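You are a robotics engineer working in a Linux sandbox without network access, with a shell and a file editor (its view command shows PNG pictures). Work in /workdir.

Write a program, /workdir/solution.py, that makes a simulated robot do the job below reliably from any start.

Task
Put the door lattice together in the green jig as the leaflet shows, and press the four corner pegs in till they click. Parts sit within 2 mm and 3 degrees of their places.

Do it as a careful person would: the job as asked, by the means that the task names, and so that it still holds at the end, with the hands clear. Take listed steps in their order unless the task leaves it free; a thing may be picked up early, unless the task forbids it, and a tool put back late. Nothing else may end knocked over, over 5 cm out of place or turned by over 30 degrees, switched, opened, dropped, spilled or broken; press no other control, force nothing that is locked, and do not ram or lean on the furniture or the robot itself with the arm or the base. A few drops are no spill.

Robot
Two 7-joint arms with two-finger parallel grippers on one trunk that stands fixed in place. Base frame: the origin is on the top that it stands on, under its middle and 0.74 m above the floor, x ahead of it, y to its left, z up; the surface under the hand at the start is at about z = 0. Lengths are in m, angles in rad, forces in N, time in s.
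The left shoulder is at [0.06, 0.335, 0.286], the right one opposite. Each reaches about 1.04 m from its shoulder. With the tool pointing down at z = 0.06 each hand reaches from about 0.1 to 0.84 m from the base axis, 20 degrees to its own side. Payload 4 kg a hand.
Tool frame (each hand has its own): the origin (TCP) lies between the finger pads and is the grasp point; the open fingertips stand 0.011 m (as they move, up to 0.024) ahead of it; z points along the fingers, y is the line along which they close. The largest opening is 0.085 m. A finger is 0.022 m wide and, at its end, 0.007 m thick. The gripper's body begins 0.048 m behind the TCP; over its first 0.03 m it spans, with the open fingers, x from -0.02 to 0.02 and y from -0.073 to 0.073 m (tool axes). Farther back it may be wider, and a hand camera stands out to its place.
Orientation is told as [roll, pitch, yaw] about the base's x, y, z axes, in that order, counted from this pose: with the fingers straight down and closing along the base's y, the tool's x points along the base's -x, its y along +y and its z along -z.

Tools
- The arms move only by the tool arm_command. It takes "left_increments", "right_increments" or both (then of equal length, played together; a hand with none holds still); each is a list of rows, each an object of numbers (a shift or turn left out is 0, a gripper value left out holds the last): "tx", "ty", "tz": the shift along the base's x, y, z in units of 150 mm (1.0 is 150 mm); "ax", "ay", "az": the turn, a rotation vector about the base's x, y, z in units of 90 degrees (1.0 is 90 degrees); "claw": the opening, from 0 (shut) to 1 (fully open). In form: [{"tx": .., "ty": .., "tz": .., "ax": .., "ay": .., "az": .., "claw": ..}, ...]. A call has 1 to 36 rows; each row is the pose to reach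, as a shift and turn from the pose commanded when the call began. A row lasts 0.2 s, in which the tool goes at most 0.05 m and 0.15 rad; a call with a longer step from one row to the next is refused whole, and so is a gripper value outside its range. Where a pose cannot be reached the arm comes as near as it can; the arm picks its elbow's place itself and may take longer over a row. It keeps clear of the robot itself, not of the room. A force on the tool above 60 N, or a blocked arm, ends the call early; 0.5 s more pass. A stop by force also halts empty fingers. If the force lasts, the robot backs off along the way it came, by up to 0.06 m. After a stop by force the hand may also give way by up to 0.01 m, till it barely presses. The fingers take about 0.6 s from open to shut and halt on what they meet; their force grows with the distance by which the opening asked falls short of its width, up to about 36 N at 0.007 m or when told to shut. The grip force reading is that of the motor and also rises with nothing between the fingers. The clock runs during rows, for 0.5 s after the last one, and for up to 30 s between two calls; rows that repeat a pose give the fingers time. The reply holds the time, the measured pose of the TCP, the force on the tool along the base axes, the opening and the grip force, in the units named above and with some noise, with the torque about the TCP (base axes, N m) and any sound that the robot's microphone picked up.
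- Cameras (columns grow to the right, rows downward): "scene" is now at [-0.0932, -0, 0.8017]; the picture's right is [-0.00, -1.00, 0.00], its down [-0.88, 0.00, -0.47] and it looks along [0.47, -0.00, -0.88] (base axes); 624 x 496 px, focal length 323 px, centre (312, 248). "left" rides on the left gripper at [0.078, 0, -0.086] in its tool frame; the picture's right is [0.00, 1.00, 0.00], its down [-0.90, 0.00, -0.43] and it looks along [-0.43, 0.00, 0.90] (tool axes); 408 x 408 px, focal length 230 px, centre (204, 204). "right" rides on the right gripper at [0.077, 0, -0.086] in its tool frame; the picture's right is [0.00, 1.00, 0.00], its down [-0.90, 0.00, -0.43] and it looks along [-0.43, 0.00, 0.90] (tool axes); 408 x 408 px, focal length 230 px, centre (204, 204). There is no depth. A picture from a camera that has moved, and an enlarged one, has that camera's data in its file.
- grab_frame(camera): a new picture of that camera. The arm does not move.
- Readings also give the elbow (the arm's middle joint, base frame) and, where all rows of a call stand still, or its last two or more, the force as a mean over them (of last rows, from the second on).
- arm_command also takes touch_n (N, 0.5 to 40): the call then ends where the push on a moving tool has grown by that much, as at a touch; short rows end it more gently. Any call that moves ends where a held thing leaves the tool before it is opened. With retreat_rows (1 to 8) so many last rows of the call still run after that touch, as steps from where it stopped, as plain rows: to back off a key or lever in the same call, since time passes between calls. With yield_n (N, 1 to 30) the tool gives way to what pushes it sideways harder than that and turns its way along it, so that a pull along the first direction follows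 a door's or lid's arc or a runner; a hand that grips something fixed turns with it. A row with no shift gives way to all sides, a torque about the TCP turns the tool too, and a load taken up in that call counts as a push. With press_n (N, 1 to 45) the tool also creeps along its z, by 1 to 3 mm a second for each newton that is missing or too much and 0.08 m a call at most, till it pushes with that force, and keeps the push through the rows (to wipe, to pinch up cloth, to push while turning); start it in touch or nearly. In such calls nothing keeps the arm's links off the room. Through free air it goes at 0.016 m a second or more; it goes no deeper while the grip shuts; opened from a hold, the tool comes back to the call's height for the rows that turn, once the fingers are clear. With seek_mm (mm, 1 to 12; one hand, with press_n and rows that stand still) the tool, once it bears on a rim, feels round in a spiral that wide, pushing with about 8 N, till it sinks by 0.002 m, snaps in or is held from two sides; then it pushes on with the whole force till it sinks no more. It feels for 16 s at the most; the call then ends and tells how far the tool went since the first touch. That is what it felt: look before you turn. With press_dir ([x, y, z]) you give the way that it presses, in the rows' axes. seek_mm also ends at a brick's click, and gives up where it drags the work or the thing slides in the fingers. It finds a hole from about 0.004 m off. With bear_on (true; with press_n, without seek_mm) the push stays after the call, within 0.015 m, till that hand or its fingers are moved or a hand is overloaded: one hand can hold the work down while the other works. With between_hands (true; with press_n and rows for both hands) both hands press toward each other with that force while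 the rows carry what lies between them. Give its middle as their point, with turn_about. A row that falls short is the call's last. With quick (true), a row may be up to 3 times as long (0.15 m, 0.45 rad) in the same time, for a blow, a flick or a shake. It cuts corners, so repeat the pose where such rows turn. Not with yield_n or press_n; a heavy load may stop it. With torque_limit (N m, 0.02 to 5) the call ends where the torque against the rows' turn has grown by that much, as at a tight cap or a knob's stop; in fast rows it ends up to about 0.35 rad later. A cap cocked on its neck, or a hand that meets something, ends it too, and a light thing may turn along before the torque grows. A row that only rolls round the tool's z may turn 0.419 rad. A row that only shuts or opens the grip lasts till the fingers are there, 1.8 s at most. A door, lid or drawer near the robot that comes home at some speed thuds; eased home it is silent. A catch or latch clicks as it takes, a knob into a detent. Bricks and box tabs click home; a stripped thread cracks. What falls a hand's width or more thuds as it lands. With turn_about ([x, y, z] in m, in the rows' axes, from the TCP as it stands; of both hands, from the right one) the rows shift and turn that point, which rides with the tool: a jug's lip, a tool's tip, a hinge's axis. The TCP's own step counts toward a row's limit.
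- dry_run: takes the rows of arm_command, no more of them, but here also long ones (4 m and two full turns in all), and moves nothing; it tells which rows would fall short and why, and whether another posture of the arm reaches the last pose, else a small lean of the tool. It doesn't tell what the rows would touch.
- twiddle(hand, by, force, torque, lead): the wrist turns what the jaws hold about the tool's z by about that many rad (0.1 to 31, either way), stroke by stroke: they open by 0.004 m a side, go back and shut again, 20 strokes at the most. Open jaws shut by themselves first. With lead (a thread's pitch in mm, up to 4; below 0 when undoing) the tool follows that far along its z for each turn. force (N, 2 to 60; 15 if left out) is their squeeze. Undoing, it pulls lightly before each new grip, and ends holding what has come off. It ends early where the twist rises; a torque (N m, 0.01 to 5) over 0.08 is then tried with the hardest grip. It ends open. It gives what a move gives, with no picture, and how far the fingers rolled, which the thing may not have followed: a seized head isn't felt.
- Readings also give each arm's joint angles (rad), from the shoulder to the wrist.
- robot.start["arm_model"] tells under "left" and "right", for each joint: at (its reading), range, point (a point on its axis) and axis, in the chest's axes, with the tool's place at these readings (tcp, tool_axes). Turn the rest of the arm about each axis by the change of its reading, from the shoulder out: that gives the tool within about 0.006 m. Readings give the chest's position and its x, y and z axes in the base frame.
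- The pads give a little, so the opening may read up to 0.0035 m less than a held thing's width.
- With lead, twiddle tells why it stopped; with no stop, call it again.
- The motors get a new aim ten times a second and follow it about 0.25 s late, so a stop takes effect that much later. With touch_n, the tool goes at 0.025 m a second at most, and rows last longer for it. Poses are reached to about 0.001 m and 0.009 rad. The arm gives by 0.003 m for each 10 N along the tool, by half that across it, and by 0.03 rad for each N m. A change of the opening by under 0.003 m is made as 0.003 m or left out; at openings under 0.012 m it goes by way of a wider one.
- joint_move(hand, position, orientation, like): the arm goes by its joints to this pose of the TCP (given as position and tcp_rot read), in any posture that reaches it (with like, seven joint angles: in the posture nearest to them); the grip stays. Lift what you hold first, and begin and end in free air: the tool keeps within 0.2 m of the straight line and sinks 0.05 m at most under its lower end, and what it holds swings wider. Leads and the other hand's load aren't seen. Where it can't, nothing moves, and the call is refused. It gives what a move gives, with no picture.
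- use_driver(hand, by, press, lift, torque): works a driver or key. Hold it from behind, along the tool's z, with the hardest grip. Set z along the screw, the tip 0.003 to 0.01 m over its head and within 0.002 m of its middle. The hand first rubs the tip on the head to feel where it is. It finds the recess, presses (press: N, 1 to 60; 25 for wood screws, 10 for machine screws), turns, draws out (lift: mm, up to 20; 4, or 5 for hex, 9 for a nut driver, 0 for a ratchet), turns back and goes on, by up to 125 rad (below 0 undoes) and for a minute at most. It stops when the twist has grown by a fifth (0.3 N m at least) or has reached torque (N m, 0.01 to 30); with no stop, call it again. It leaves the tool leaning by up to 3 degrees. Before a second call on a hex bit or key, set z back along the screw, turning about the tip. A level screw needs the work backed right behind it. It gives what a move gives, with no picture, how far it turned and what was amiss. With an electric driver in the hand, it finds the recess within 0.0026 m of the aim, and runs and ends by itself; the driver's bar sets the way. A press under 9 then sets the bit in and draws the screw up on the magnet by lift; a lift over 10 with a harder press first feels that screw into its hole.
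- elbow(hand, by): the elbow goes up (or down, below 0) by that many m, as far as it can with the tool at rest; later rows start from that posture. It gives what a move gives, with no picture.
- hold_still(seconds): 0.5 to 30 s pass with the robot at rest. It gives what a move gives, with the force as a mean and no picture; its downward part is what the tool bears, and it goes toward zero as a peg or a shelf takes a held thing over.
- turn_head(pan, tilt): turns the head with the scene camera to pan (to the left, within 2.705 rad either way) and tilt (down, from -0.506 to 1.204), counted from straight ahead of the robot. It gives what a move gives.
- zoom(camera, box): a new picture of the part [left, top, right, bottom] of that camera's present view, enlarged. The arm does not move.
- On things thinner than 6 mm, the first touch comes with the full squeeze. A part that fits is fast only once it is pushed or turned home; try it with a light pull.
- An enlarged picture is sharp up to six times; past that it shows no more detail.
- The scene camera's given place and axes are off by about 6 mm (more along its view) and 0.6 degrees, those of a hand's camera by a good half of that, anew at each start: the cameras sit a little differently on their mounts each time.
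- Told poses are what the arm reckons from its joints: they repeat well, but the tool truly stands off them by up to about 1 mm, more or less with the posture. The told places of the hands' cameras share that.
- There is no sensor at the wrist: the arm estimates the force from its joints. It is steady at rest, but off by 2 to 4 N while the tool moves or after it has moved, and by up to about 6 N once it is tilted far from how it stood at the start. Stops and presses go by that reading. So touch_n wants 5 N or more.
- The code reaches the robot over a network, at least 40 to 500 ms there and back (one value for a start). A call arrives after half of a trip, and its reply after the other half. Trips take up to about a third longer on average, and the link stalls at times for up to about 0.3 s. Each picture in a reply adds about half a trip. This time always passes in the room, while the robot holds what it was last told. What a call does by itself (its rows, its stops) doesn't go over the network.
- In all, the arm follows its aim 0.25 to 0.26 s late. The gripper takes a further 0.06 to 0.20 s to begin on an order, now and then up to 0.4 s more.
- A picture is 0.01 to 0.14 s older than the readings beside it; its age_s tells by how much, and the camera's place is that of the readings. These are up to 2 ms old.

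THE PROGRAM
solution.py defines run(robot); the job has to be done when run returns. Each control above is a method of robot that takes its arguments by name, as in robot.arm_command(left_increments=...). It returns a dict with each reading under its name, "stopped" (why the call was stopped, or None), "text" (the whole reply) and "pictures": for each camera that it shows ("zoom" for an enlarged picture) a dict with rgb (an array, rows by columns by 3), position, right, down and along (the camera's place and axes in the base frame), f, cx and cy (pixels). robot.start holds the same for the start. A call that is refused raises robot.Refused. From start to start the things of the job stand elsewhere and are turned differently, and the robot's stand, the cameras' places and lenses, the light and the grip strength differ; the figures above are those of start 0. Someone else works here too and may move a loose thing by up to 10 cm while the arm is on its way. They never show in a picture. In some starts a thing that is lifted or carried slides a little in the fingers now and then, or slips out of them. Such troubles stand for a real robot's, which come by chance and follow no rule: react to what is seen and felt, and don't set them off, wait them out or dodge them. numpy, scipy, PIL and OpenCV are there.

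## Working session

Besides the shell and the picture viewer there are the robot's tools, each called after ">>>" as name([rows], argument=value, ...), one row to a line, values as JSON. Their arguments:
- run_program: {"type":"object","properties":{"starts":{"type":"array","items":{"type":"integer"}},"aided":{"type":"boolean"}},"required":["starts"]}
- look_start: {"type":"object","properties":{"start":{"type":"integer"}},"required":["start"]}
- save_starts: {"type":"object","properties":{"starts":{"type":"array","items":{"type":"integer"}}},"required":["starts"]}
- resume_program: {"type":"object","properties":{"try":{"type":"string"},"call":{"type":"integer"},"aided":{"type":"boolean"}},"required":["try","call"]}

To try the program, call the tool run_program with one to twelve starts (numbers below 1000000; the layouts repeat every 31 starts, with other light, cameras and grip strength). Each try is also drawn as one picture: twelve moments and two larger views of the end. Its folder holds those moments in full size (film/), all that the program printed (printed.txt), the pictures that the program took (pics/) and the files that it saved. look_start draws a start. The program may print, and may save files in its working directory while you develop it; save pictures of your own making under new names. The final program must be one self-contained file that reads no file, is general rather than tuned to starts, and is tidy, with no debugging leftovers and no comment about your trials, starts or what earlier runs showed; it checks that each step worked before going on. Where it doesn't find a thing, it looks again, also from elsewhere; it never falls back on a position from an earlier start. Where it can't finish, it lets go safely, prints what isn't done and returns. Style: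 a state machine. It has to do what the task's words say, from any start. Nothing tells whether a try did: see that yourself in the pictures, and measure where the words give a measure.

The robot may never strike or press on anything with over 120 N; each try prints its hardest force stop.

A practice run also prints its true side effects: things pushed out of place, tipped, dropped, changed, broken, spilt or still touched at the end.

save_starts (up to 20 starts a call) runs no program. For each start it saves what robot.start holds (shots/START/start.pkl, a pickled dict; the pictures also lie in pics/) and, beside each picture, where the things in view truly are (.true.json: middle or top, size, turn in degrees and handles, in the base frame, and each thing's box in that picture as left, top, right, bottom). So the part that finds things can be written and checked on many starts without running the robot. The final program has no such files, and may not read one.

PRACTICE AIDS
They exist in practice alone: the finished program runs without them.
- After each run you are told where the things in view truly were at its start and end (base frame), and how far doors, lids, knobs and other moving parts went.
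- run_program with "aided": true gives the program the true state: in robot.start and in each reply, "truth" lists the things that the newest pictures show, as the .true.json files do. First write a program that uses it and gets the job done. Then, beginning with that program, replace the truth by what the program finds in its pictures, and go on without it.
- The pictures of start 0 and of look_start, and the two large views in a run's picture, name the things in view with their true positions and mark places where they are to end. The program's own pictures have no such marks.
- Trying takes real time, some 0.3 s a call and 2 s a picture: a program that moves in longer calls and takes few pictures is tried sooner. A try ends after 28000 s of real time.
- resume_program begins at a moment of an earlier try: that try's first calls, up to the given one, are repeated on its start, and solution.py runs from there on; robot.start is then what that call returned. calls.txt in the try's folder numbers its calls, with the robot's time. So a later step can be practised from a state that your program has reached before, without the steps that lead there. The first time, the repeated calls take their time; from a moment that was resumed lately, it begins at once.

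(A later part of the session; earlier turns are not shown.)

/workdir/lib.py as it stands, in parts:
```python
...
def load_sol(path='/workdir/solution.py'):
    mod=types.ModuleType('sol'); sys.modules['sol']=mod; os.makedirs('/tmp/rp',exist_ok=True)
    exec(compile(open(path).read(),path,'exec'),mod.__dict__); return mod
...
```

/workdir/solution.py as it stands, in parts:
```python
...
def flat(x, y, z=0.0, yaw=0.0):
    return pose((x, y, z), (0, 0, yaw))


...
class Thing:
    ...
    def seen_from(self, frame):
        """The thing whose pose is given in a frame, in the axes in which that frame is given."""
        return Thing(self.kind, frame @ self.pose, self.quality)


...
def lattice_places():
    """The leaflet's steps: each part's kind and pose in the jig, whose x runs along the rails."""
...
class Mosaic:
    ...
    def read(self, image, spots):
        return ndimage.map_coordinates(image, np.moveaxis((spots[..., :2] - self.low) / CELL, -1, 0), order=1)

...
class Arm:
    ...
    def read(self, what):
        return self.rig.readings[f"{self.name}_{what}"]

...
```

>>> run_program(starts=[117,151,154,145,200,333,1000,777,4242,90210])

```text
start 117: the program ran to its end; ended at 936 s after 467 calls; force stops 0; side effects: none; picture: runs/034_start117/film.png
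truly, at the start (base frame, m): 
truly, at the end (base frame, m): long frame rail middle [0.212, 0.0, 0.021], turned 90.0 degrees; long frame rail middle [0.388, 0.0, 0.021], turned 90.0 degrees; long lattice bar middle [0.3, 0.0, 0.021], turned -90.0 degrees; long lattice bar middle [0.256, 0.0, 0.021], turned -90.0 degrees; long lattice bar middle [0.344, 0.0, 0.021], turned -90.0 degrees; short frame stile middle [0.3, 0.118, 0.021], turned 0.0 degrees; short frame stile middle [0.3, -0.118, 0.021], turned 0.0 degrees; short lattice bar middle [0.3, 0.024, 0.021], turned 0.0 degrees; short lattice bar middle [0.3, 0.072, 0.021], turned 0.0 degrees; short lattice bar middle [0.3, -0.024, 0.021], turned 0.0 degrees; short lattice bar middle [0.3, -0.072, 0.021], turned 0.0 degrees; corner peg middle [0.388, 0.118, 0.028], turned -105.0 degrees; corner peg middle [0.212, -0.118, 0.028], turned -11.0 degrees; corner peg middle [0.388, -0.118, 0.028], turned 101.0 degrees
The lattice is together and its pegs are home.

start 151: the program ran to its end; ended at 1378 s after 555 calls; force stops 0; side effects: none; picture: runs/034_start151/film.png
truly, at the start (base frame, m): 
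truly, at the end (base frame, m): long frame rail middle [0.212, -0.3, 0.021], turned 90.0 degrees; long frame rail middle [0.388, -0.3, 0.021], turned -90.0 degrees; long lattice bar middle [0.3, -0.3, 0.021], turned -90.0 degrees; long lattice bar middle [0.344, -0.3, 0.021], turned 90.0 degrees; long lattice bar middle [0.256, -0.3, 0.021], turned 90.0 degrees; short frame stile middle [0.3, -0.418, 0.021], turned 0.0 degrees; short frame stile middle [0.301, -0.182, 0.021], turned 0.0 degrees; short lattice bar middle [0.3, -0.276, 0.021], turned 0.0 degrees; short lattice bar middle [0.3, -0.228, 0.021], turned 180.0 degrees; short lattice bar middle [0.3, -0.372, 0.021], turned 180.0 degrees; short lattice bar middle [0.3, -0.324, 0.021], turned 0.0 degrees; corner peg middle [0.212, -0.417, 0.027], turned 75.0 degrees; corner peg middle [0.388, -0.419, 0.028], turned 71.0 degrees; corner peg middle [0.389, -0.182, 0.027], turned 45.0 degrees; peg block middle [0.44, -0.58, 0.011], turned -90.0 degrees
Setback: a peg does not go into its hole
Setback: the left hand did not get to its pose (out of reach)
The lattice is together and its pegs are home.

start 154: the program ran to its end; ended at 1142 s after 465 calls; force stops 0; side effects: none; picture: runs/034_start154/film.png
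truly, at the start (base frame, m): 
truly, at the end (base frame, m): 
The lattice is together and its pegs are home.

start 145: the program ran to its end; ended at 1089 s after 470 calls; force stops 0; side effects: none; picture: runs/034_start145/film.png
truly, at the start (base frame, m): 
truly, at the end (base frame, m): long frame rail middle [0.262, 0.1, 0.021], turned 90.0 degrees; long frame rail middle [0.438, 0.1, 0.021], turned -90.0 degrees; long lattice bar middle [0.35, 0.1, 0.021], turned -90.0 degrees; long lattice bar middle [0.394, 0.1, 0.021], turned -90.0 degrees; long lattice bar middle [0.306, 0.1, 0.021], turned -90.0 degrees; short frame stile middle [0.35, 0.219, 0.021], turned 0.0 degrees; short frame stile middle [0.35, -0.018, 0.021], turned 0.0 degrees; short lattice bar middle [0.35, 0.172, 0.021], turned -180.0 degrees; short lattice bar middle [0.35, 0.124, 0.021], turned 0.0 degrees; short lattice bar middle [0.35, 0.028, 0.021], turned 0.0 degrees; short lattice bar middle [0.35, 0.076, 0.021], turned -180.0 degrees; corner peg middle [0.262, 0.219, 0.028], turned -62.0 degrees; corner peg middle [0.438, 0.219, 0.028], turned -60.0 degrees; corner peg middle [0.438, -0.018, 0.027], turned 59.0 degrees; corner peg middle [0.262, -0.018, 0.028], turned -7.0 degrees
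The lattice is together and its pegs are home.

start 200: the program ran to its end; ended at 1119 s after 559 calls; force stops 0; side effects: none; picture: runs/034_start200/film.png
truly, at the start (base frame, m): 
truly, at the end (base frame, m): long frame rail middle [0.438, 0.05, 0.021], turned -90.0 degrees; long frame rail middle [0.262, 0.05, 0.021], turned -90.0 degrees; long lattice bar middle [0.35, 0.05, 0.021], turned -90.0 degrees; long lattice bar middle [0.306, 0.051, 0.021], turned -90.0 degrees; long lattice bar middle [0.394, 0.05, 0.021], turned -90.0 degrees; short frame stile middle [0.35, 0.168, 0.021], turned 0.0 degrees; short frame stile middle [0.35, -0.067, 0.021], turned 0.0 degrees; short lattice bar middle [0.35, 0.075, 0.021], turned 0.0 degrees; short lattice bar middle [0.35, 0.123, 0.021], turned 0.0 degrees; short lattice bar middle [0.35, 0.027, 0.021], turned 0.0 degrees; short lattice bar middle [0.35, -0.021, 0.021], turned 0.0 degrees; corner peg middle [0.262, -0.067, 0.028], turned -159.0 degrees; corner peg middle [0.262, 0.168, 0.028], turned -21.0 degrees; corner peg middle [0.438, -0.068, 0.028], turned 59.0 degrees; corner peg middle [0.438, 0.168, 0.027], turned -60.0 degrees
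Setback: a long frame rail slipped out of the fingers
Setback: a long frame rail does not lie as it seemed to
Setback: a long frame rail does not lie as it seemed to
Setback: a short lattice bar slipped out of the fingers
Setback: a short lattice bar slipped out of the fingers
Setback: a long lattice bar slipped out of the fingers
Setback: a corner peg slipped out of the fingers
The lattice is together and its pegs are home.

start 333: the program ran to its end; ended at 1186 s after 540 calls; force stops 0; side effects: none; picture: runs/034_start333/film.png
truly, at the start (base frame, m): 
truly, at the end (base frame, m): long frame rail middle [0.438, 0.05, 0.021], turned -90.0 degrees; long frame rail middle [0.262, 0.05, 0.021], turned -90.0 degrees; long lattice bar middle [0.35, 0.05, 0.021], turned -90.0 degrees; long lattice bar middle [0.306, 0.05, 0.021], turned -90.0 degrees; long lattice bar middle [0.394, 0.05, 0.021], turned -90.0 degrees; short frame stile middle [0.35, -0.068, 0.021], turned 0.0 degrees; short frame stile middle [0.35, 0.169, 0.021], turned 0.0 degrees; short lattice bar middle [0.35, 0.122, 0.021], turned 0.0 degrees; short lattice bar middle [0.35, 0.074, 0.021], turned 0.0 degrees; short lattice bar middle [0.35, -0.022, 0.021], turned 0.0 degrees; short lattice bar middle [0.35, 0.026, 0.021], turned 0.0 degrees; corner peg middle [0.262, -0.068, 0.027], turned 25.0 degrees
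Setback: a long frame rail slipped out of the fingers
Setback: a long lattice bar slipped out of the fingers
The lattice is together and its pegs are home.

start 1000: the program ran to its end; ended at 811 s after 441 calls; force stops 0; side effects: none; picture: runs/034_start1000/film.png
truly, at the start (base frame, m): 
truly, at the end (base frame, m): 
The lattice is together and its pegs are home.

start 777: the program ran to its end; ended at 1013 s after 436 calls; force stops 0; side effects: none; picture: runs/034_start777/film.png
truly, at the start (base frame, m): 
truly, at the end (base frame, m): long frame rail middle [0.262, 0.05, 0.021], turned 90.0 degrees; long frame rail middle [0.438, 0.05, 0.021], turned 90.0 degrees; long lattice bar middle [0.35, 0.05, 0.021], turned 90.0 degrees; long lattice bar middle [0.394, 0.05, 0.021], turned -90.0 degrees; long lattice bar middle [0.306, 0.05, 0.021], turned -90.0 degrees; short frame stile middle [0.35, 0.168, 0.021], turned 0.0 degrees; short frame stile middle [0.35, -0.068, 0.021], turned 0.0 degrees; short lattice bar middle [0.35, 0.122, 0.021], turned 0.0 degrees; short lattice bar middle [0.35, -0.022, 0.021], turned 0.0 degrees; short lattice bar middle [0.35, 0.026, 0.021], turned 0.0 degrees; short lattice bar middle [0.35, 0.074, 0.021], turned -180.0 degrees; corner peg middle [0.262, -0.068, 0.028], turned -21.0 degrees; corner peg middle [0.438, 0.168, 0.027], turned -58.0 degrees; corner peg middle [0.438, -0.068, 0.028], turned 66.0 degrees; corner peg middle [0.262, 0.168, 0.028], turned -19.0 degrees
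The lattice is together and its pegs are home.

start 4242: the program ran to its end; ended at 815 s after 459 calls; force stops 0; side effects: none; picture: runs/034_start4242/film.png
truly, at the start (base frame, m): 
truly, at the end (base frame, m): long frame rail middle [0.262, -0.15, 0.021], turned -90.0 degrees; long frame rail middle [0.438, -0.15, 0.021], turned -90.0 degrees; long lattice bar middle [0.35, -0.15, 0.021], turned 90.0 degrees; long lattice bar middle [0.394, -0.15, 0.021], turned -90.0 degrees; long lattice bar middle [0.306, -0.15, 0.021], turned -90.0 degrees; short frame stile middle [0.35, -0.032, 0.021], turned 0.0 degrees; short frame stile middle [0.35, -0.268, 0.021], turned 0.0 degrees; short lattice bar middle [0.35, -0.222, 0.021], turned 0.0 degrees; short lattice bar middle [0.35, -0.174, 0.021], turned 0.0 degrees; short lattice bar middle [0.35, -0.126, 0.021], turned 0.0 degrees; short lattice bar middle [0.35, -0.078, 0.021], turned 0.0 degrees; corner peg middle [0.438, -0.268, 0.028], turned 76.0 degrees; corner peg middle [0.262, -0.031, 0.028], turned -9.0 degrees; corner peg middle [0.438, -0.032, 0.028], turned 132.0 degrees; corner peg middle [0.262, -0.268, 0.027], turned 30.0 degrees
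The lattice is together and its pegs are home.

start 90210: the program ran to its end; ended at 1029 s after 454 calls; force stops 0; side effects: none; picture: runs/034_start90210/film.png
truly, at the start (base frame, m): 
truly, at the end (base frame, m): long frame rail middle [0.262, 0.05, 0.021], turned 90.0 degrees; long frame rail middle [0.438, 0.05, 0.021], turned -90.0 degrees; long lattice bar middle [0.35, 0.05, 0.021], turned -90.0 degrees; long lattice bar middle [0.394, 0.05, 0.021], turned -90.0 degrees; long lattice bar middle [0.306, 0.05, 0.021], turned -90.0 degrees; short frame stile middle [0.35, 0.168, 0.021], turned 0.0 degrees; short frame stile middle [0.35, -0.068, 0.021], turned 0.0 degrees; short lattice bar middle [0.35, -0.022, 0.021], turned 0.0 degrees; short lattice bar middle [0.35, 0.122, 0.021], turned -180.0 degrees; short lattice bar middle [0.35, 0.074, 0.021], turned 0.0 degrees; short lattice bar middle [0.35, 0.026, 0.021], turned 0.0 degrees; corner peg middle [0.438, 0.168, 0.027], turned -60.0 degrees; corner peg middle [0.438, -0.068, 0.028], turned 86.0 degrees; corner peg middle [0.262, -0.068, 0.028], turned -46.0 degrees
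The lattice is together and its pegs are home.
```

```bash
cd /workdir && cmp solution.py old/final_v3.py && echo same-as-v3; ls -d runs/034_*; for d in runs/034_*; do cmp -s $d/solution.py solution.py && echo "$d same solution" || echo "$d differs/none"; done; cat t33.py; echo ----; cat t34.py
```

```text
same-as-v3
runs/034_start1000
runs/034_start117
runs/034_start145
runs/034_start151
runs/034_start154
runs/034_start200
runs/034_start333
runs/034_start4242
runs/034_start777
runs/034_start90210
runs/034_start1000 same solution
runs/034_start117 same solution
runs/034_start145 same solution
runs/034_start151 same solution
runs/034_start154 same solution
runs/034_start200 same solution
runs/034_start333 same solution
runs/034_start4242 same solution
runs/034_start777 same solution
runs/034_start90210 same solution
# the last hand pictures of each run (the inspection), side by side
from lib import *
S=load_sol(); ims=[]
for d in sys.argv[1:]:
    fs=[f for f in sorted(glob.glob(d+'/pics/*.png')) if f.endswith(('left.png','right.png'))][-4:]
    for f in fs:
        im=np.array(Image.open(f).convert('RGB')).astype(float); im=(255*np.clip(im*1.5/255,0,1)**.85).astype(np.uint8); im=cv2.resize(im[:330],None,fx=1.1,fy=1.1,interpolation=cv2.INTER_CUBIC)
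        cv2.putText(im,d[-11:],(5,15),0,0.5,(255,255,0)); ims.append(im)
tile(ims,4)
----
# offline: measure every part in a run's last hand pictures (camera calibrated from the run's first hand pictures)
from lib import *
S=load_sol('/workdir/old/final_v1.py')
def pic(f):
    p=json.load(open(f[:-4]+'.json')); p['rgb']=np.array(Image.open(f).convert('RGB')); return p
for d in sys.argv[1:]:
    fs=sorted(f for f in glob.glob(d+'/pics/*.png') if not os.path.basename(f).startswith('000_'))
    cam=S.Camera(); first=[S.View(pic(f),cam) for f in [f for f in fs if f.endswith("zoom.png")][:6]]; S.learn_table_colour(first); jig=S.find_jig(first)
    cams={}; grip=S.gripper_body(85)
    def view(f,side):
        v=S.View(pic(f),cams[side]); m=np.eye(4); m[:3,3]=(0.0775,0,-0.086); m[:3,:3]=np.array([[0,1,0],[-.902,0,-.432],[-.432,0,.902]]).T
        v.blockers=[(grip,v.told@S.inverse(m))]; return v
    for side in ('left','right'):
        cams[side]=S.Camera(); vs=[view(f,side) for f in [f for f in fs if f.endswith(side+'.png')][:4]]
        S.learn_table_colour(vs); jig,_=S.calibrate(vs,jig)
    b=S.Bench(jig,[]); b.filled=[p for s in b.steps for p in s]
    last=[]
    for f in fs[::-1]:
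        if f.endswith('zoom.png') or len(last)==4: break
        last.append(view(f,f[:-4].split('_')[-1]))
    sg=b.sightings(last); e=np.array([b.measure(p,sg) for p in b.filled])*1000
    print(d,len(sg),'views | bars: aside max %.1f, proud max %.1f | pegs aside'%(e[:11,0].max(),e[:11,1].max()),e[11:,0].round(1),'proud',e[11:,1].round(1))
```

```bash
cd /workdir && python3 t34.py runs/034_start117 runs/034_start151 runs/034_start154 runs/034_start145 runs/034_start200 runs/034_start333 runs/034_start1000 runs/034_start777 runs/034_start4242 runs/034_start90210 2>&1 | cut -c1-200; ls runs/034_start154 runs/034_start154/film
```

```text
runs/034_start117 4 views | bars: aside max 1.1, proud max 0.9 | pegs aside [0.1 0.2 0.2 0.4] proud [-0.1 -0.7  0.5  0. ]
runs/034_start151 4 views | bars: aside max 1.9, proud max 2.5 | pegs aside [0.1 0.  0.9 0.2] proud [-0.5  1.9  0.4 -0.1]
runs/034_start154 4 views | bars: aside max 0.8, proud max 0.4 | pegs aside [0.4 0.5 0.1 0.2] proud [-0.1 -0.3 -0.3 -0.3]
runs/034_start145 4 views | bars: aside max 0.8, proud max 0.6 | pegs aside [0.1 0.1 0.1 0.1] proud [ 0.9  0.8 -0.6 -0.2]
runs/034_start200 3 views | bars: aside max 1.1, proud max 1.0 | pegs aside [0.2 0.4 0.1 0.2] proud [ 0.3 -0.8  0.7 -0.1]
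runs/034_start333 4 views | bars: aside max 3.3, proud max 1.3 | pegs aside [0.3 0.5 0.1 0.3] proud [0.4 0.6 0.3 0.2]
runs/034_start1000 3 views | bars: aside max 0.8, proud max 0.7 | pegs aside [0.2 0.2 0.1 0.1] proud [-0.  -0.4  0.4 -1.1]
runs/034_start777 3 views | bars: aside max 0.5, proud max 0.4 | pegs aside [0.1 0.3 0.2 0.2] proud [-0.   0.1 -0.  -0.2]
runs/034_start4242 3 views | bars: aside max 1.0, proud max 1.2 | pegs aside [0.2 0.3 0.2 0.2] proud [-0.4  0.   0.1 -0.6]
runs/034_start90210 3 views | bars: aside max 0.9, proud max 0.7 | pegs aside [0.1 0.1 0.3 0.1] proud [-1.3 -0.8  0.2  0.5]
runs/034_start154:
calls.txt
film
film.png
pics
printed.txt
solution.py

runs/034_start154/film:
00_0s.png
01_28s.png
02_83s.png
03_114s.png
04_179s.png
05_262s.png
06_365s.png
07_508s.png
08_703s.png
09_822s.png
10_977s.png
11_1142s.png
```

```bash
cd /workdir && python3 t33.py runs/034_start151 runs/034_start333 runs/034_start154 runs/034_start1000 && cp pics/a.png pics/end_a.png && python3 t33.py runs/034_start117 runs/034_start90210 runs/034_start200 && cp pics/a.png pics/end_b.png; head -c 600 runs/034_start154/calls.txt; echo; for d in runs/034_*; do echo $d snaps $(grep -ci "snap\|click" $d/calls.txt) thuds $(grep -ci "thud" $d/calls.txt); done
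```

```text
1 5.1 s joint_move
2 9.8 s joint_move
3 11.2 s turn_head
4 11.6 s grab_frame
5 13.3 s turn_head
6 13.8 s grab_frame
7 14.2 s zoom
8 14.8 s zoom
9 15.3 s zoom
10 15.9 s zoom
11 16.4 s zoom
12 17.0 s zoom
13 23.4 s arm_command
14 23.7 s grab_frame
15 28.5 s arm_command
16 28.9 s grab_frame
17 33.7 s arm_command
18 34.1 s grab_frame
19 36.8 s arm_command
20 37.1 s grab_frame
21 44.9 s arm_command
22 51.2 s arm_command
23 51.6 s grab_frame
24 56.4 s arm_command
25 56.9 s grab_frame
26 61.7 s arm_command
27 62.0 s grab_frame
28 64.7 s arm_command
29 65.2 s grab_frame
30 83.1 s arm_command
31 84.8 s
runs/034_start1000 snaps 0 thuds 0
runs/034_start117 snaps 0 thuds 0
runs/034_start145 snaps 0 thuds 0
runs/034_start151 snaps 0 thuds 0
runs/034_start154 snaps 0 thuds 0
runs/034_start200 snaps 0 thuds 0
runs/034_start333 snaps 0 thuds 0
runs/034_start4242 snaps 0 thuds 0
runs/034_start777 snaps 0 thuds 0
runs/034_start90210 snaps 0 thuds 0
```

View /workdir/pics/end_a.png

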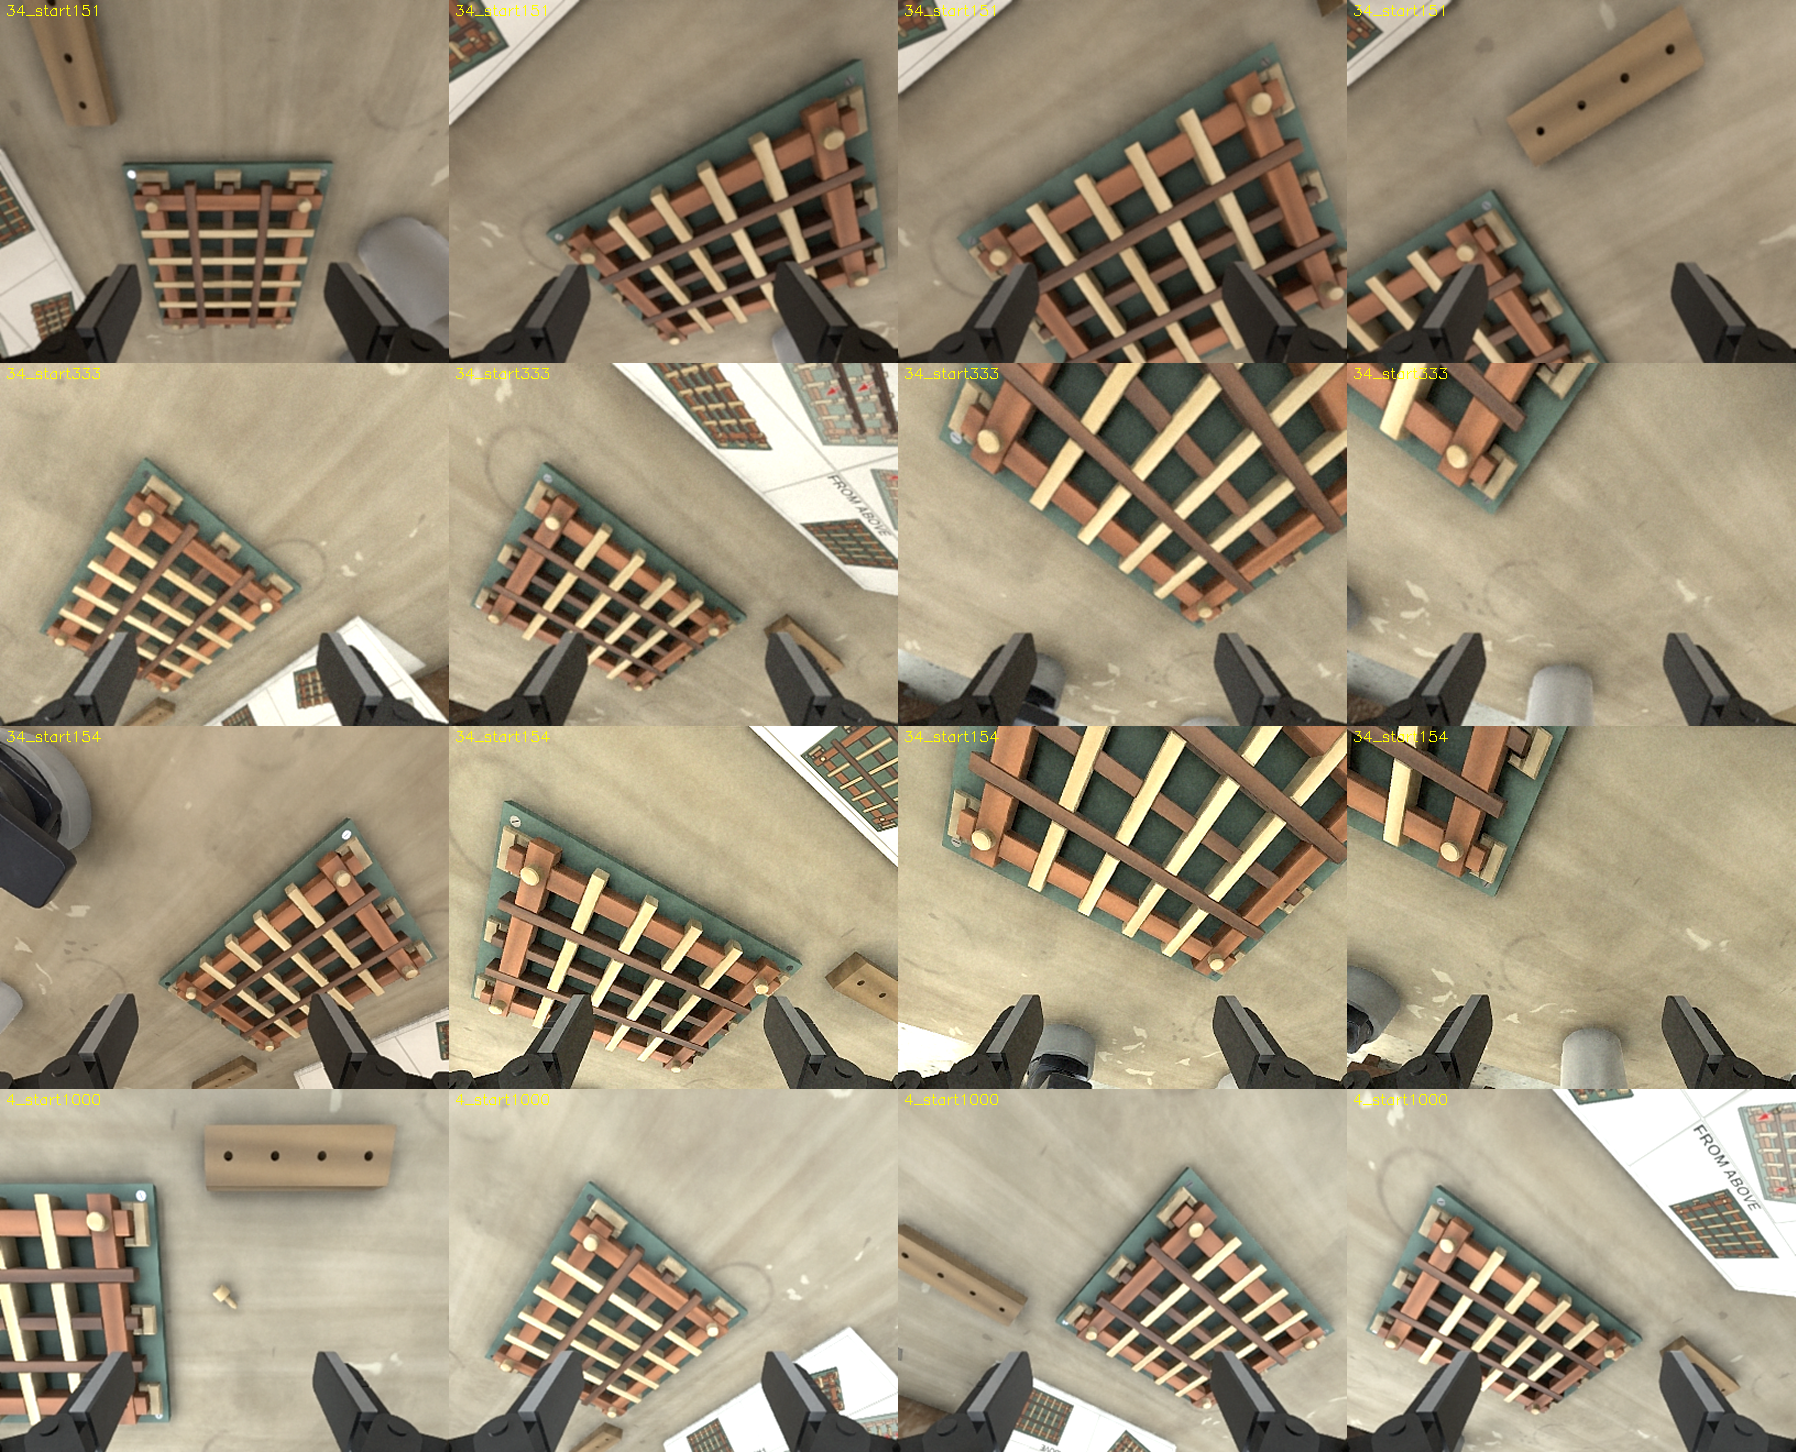

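View /workdir/pics/end_b.png

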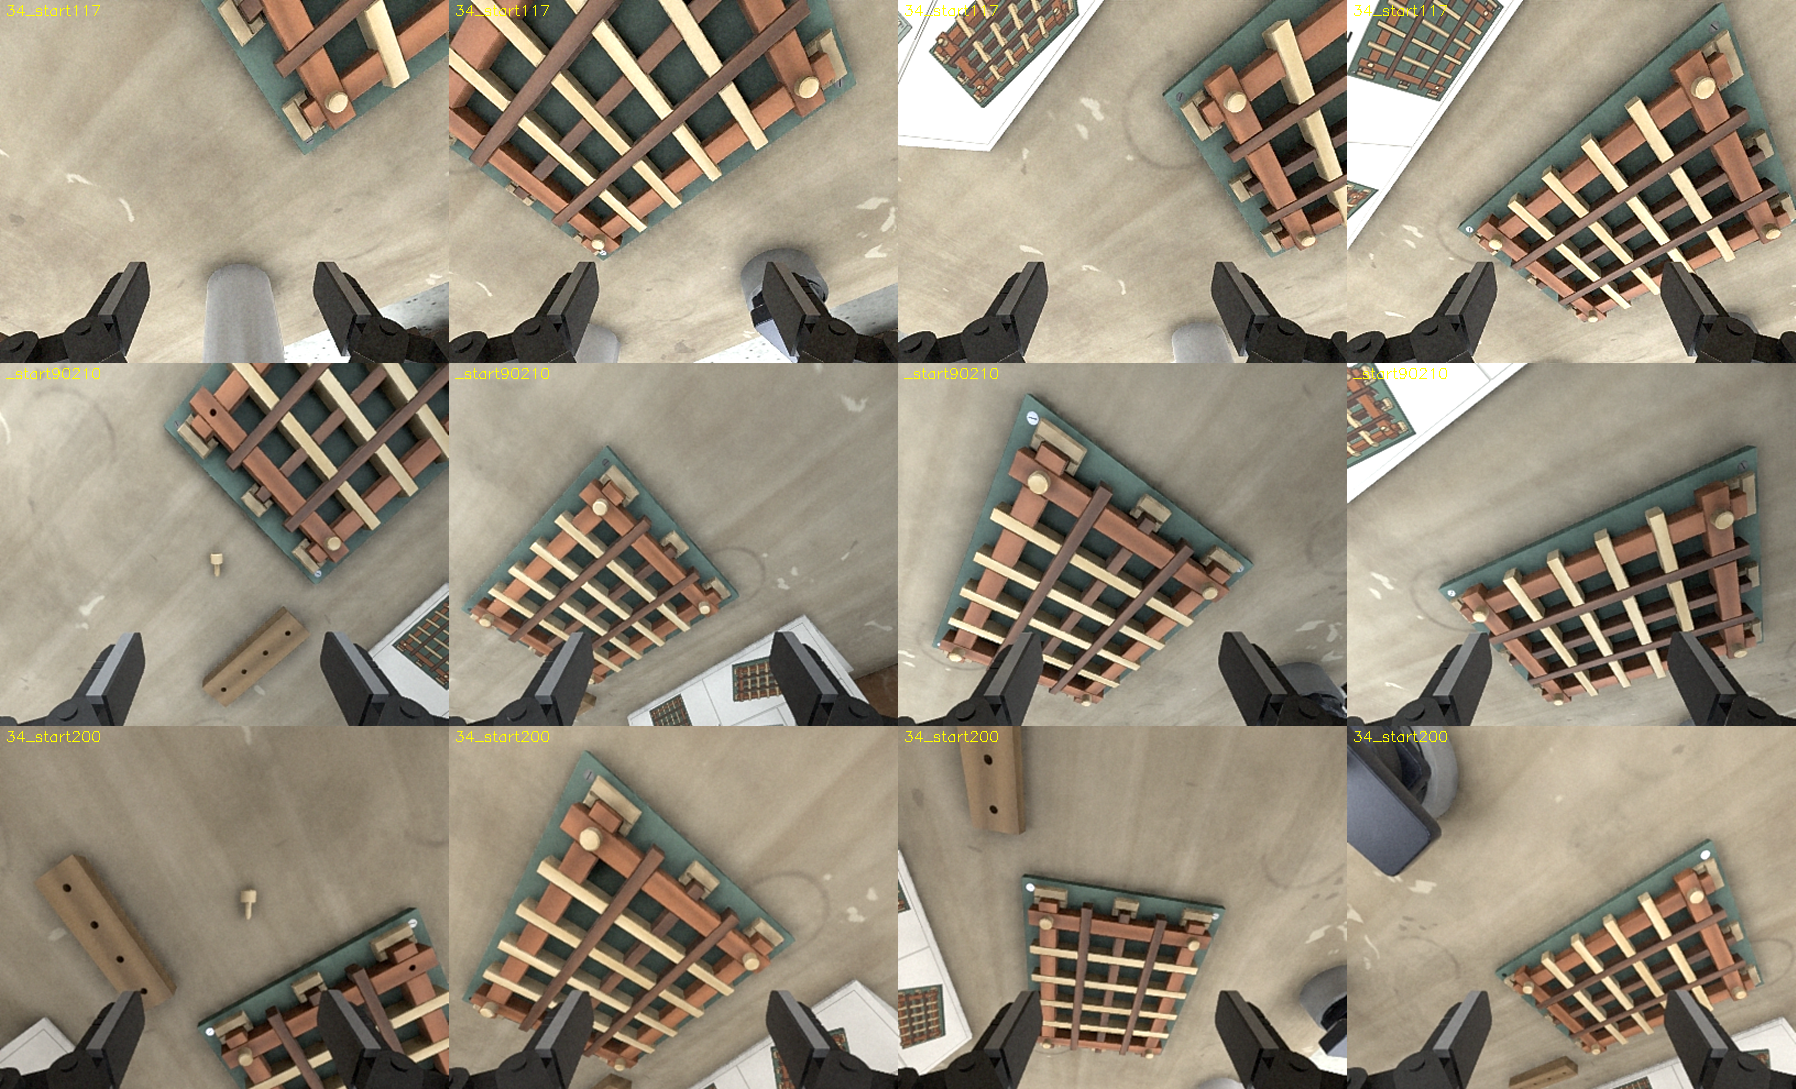

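```bash
cd /workdir && python3 - <<'E'
from lib import *
S=load_sol()
jig=S.flat(0.3,-0.3,0,np.pi/2)
for p in S.lattice_places()[-1]: print((p.seen_from(jig).middle).round(3))
E
cat runs/034_*/printed.txt | sort | uniq -c; python3 -c "import ast;ast.parse(open('/workdir/solution.py').read());print('parses')"; grep -n "^import\|^from" solution.py; grep -n -i "start [0-9]\|layout\|trial\|earlier run\|debug" solution.py
```

```text
[ 0.388 -0.182  0.03 ]
[ 0.212 -0.182  0.03 ]
[ 0.388 -0.418  0.03 ]
[ 0.212 -0.418  0.03 ]
      1 Setback: a corner peg slipped out of the fingers
      2 Setback: a long frame rail does not lie as it seemed to
      2 Setback: a long frame rail slipped out of the fingers
      2 Setback: a long lattice bar slipped out of the fingers
      1 Setback: a peg does not go into its hole
      2 Setback: a short lattice bar slipped out of the fingers
      1 Setback: the left hand did not get to its pose (out of reach)
     10 The lattice is together and its pegs are home.
parses
12:import contextlib
13:import copy
14:import itertools
15:import math
16:from dataclasses import dataclass, field
17:from functools import cached_property, lru_cache
19:import cv2
20:import numpy as np
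21:from scipy import ndimage
22:from scipy.spatial.transform import Rotation
```

View /workdir/runs/034_start151/film.png

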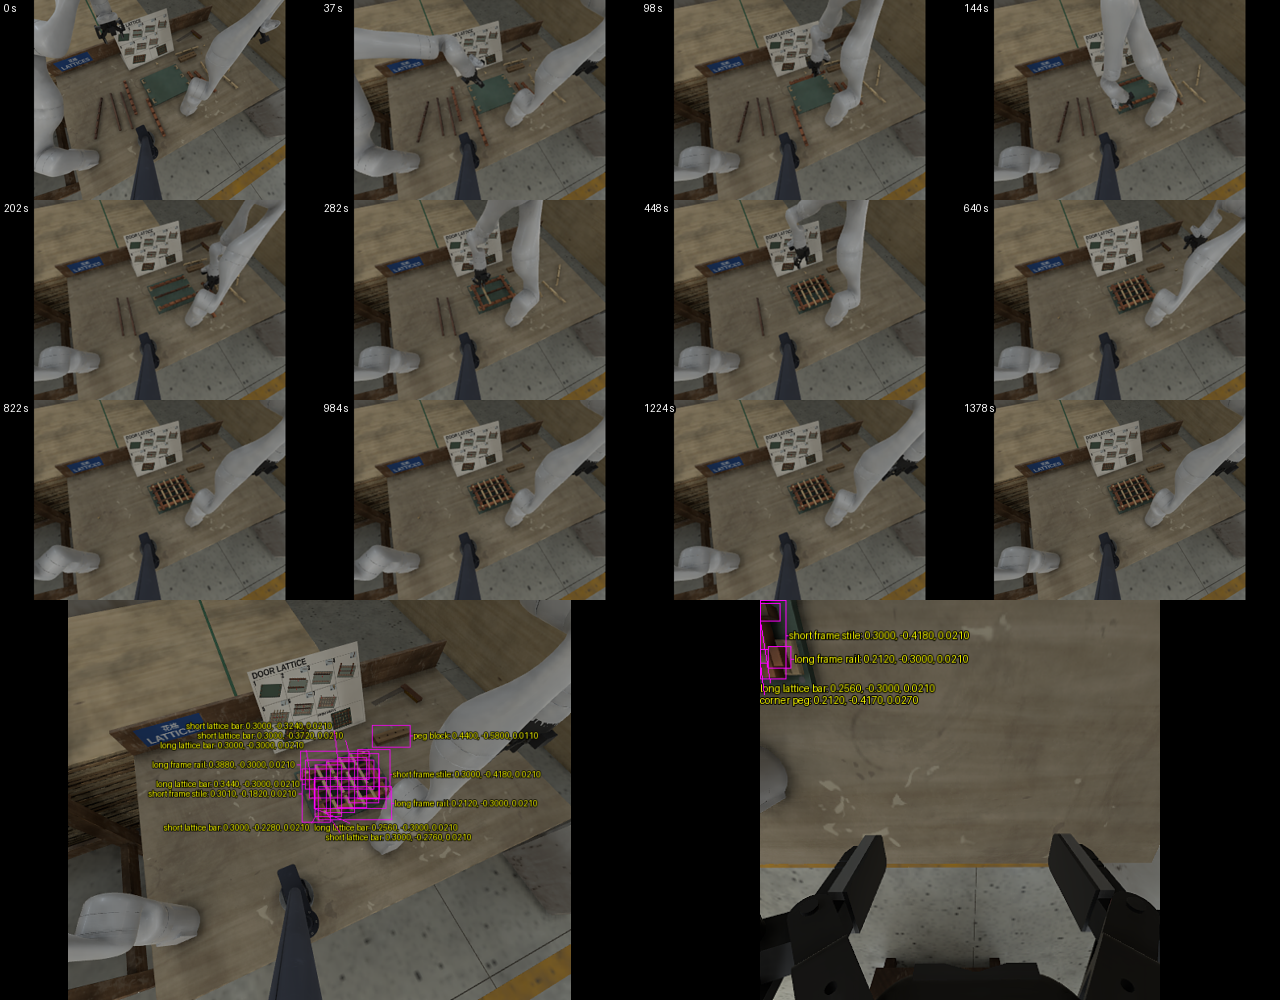

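```bash
cd /workdir && tail -c 200 runs/034_start151/calls.txt; cp old/final_v3.py solution.py && cat > solution.py <<'E'
import math


def run(robot):
    robot.joint_move(hand="right", position=[0.27, -0.2, 0.3], orientation=[0.0, 0.0, 2.0])
    robot.arm_command(right_increments=[{"tz": -0.2 * k} for k in range(1, 6)])
    for reply in (robot.grab_frame(camera="right"), robot.zoom(camera="scene", box=[220, 170, 380, 300])):
        print([thing for thing in reply.get("truth", []) if "peg" in str(thing)])
E
```

```text
ame
548 1368.2 s arm_command
549 1368.2 s grab_frame
550 1370.5 s arm_command
551 1370.7 s grab_frame
552 1372.9 s arm_command
553 1373.0 s grab_frame
554 1375.9 s arm_command
555 1377.8 s joint_move
```

>>> resume_program(try="runs/034_start151", call=555, aided=true)

```text
start 151: the program ran to its end; ended at 1387 s after 4 calls; force stops 0; side effects: none; picture: runs/035_start151/film.png
truly, at the start (base frame, m): 
truly, at the end (base frame, m): long frame rail middle [0.212, -0.3, 0.021], turned 90.0 degrees; long frame rail middle [0.388, -0.3, 0.021], turned -90.0 degrees; long lattice bar middle [0.3, -0.3, 0.021], turned -90.0 degrees; long lattice bar middle [0.344, -0.3, 0.021], turned 90.0 degrees; long lattice bar middle [0.256, -0.3, 0.021], turned 90.0 degrees; short frame stile middle [0.3, -0.418, 0.021], turned 0.0 degrees; short frame stile middle [0.301, -0.182, 0.021], turned 0.0 degrees; short lattice bar middle [0.3, -0.276, 0.021], turned 0.0 degrees; short lattice bar middle [0.3, -0.228, 0.021], turned 180.0 degrees; short lattice bar middle [0.3, -0.372, 0.021], turned 180.0 degrees; short lattice bar middle [0.3, -0.324, 0.021], turned 0.0 degrees; corner peg middle [0.213, -0.182, 0.027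], turned 30.0 degrees; corner peg middle [0.388, -0.419, 0.028], turned 71.0 degrees; corner peg middle [0.389, -0.182, 0.027], turned 45.0 degrees; lattice leaflet middle [0.645, -0.31, 0.133], turned -88.0 degrees; peg block middle [0.44, -0.58, 0.011], turned -90.0 degrees
[{'name': 'corner peg', 'centre': [0.213, -0.182, 0.027], 'size': [0.014, 0.014, 0.027], 'yaw': 30.0, 'tilt': 0, 'foot_top_z': [0.014, 0.041]}, {'name': 'corner peg', 'centre': [0.389, -0.182, 0.027], 'size': [0.014, 0.014, 0.027], 'yaw': 45.0, 'tilt': 0, 'foot_top_z': [0.014, 0.041]}, {'name': 'peg block', 'centre': [0.44, -0.58, 0.011], 'size': [0.152, 0.044, 0.021], 'yaw': -90.0, 'tilt': 0, 'foot_top_z': [0.0, 0.021]}]
[{'name': 'corner peg', 'centre': [0.213, -0.182, 0.027], 'size': [0.014, 0.014, 0.027], 'yaw': 30.0, 'tilt': 0, 'foot_top_z': [0.014, 0.041]}, {'name': 'corner peg', 'centre': [0.388, -0.419, 0.028], 'size': [0.014, 0.014, 0.027], 'yaw': 71.0, 'tilt': 0, 'foot_top_z': [0.014, 0.041]}, {'name': 'corner peg', 'centre': [0.389, -0.182, 0.027], 'size': [0.014, 0.014, 0.027], 'yaw': 45.0, 'tilt': 0, 'foot_top_z': [0.014, 0.041]}, {'name': 'peg block', 'centre': [0.44, -0.58, 0.011], 'size': [0.152, 0.044, 0.021], 'yaw': -90.0, 'tilt': 0, 'foot_top_z': [0.0, 0.021]}]
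```

```bash
cd /workdir && cp old/final_v3.py solution.py && cmp solution.py runs/034_start151/solution.py && echo "restored: identical to the tested file"
```

```text
restored: identical to the tested file
```

```bash
cd /workdir && for d in runs/034_*; do cmp -s $d/solution.py solution.py || echo "DIFFERS $d"; done; cmp solution.py old/final_v3.py && echo "solution.py = tested final build"; wc -l solution.py; tail -3 solution.py; grep -c "slipped" runs/034_*/printed.txt | grep -v ":0"
```

```text
solution.py = tested final build
2276 solution.py

def run(robot):
    Job(robot).run()
runs/034_start200/printed.txt:5
runs/034_start333/printed.txt:2
```

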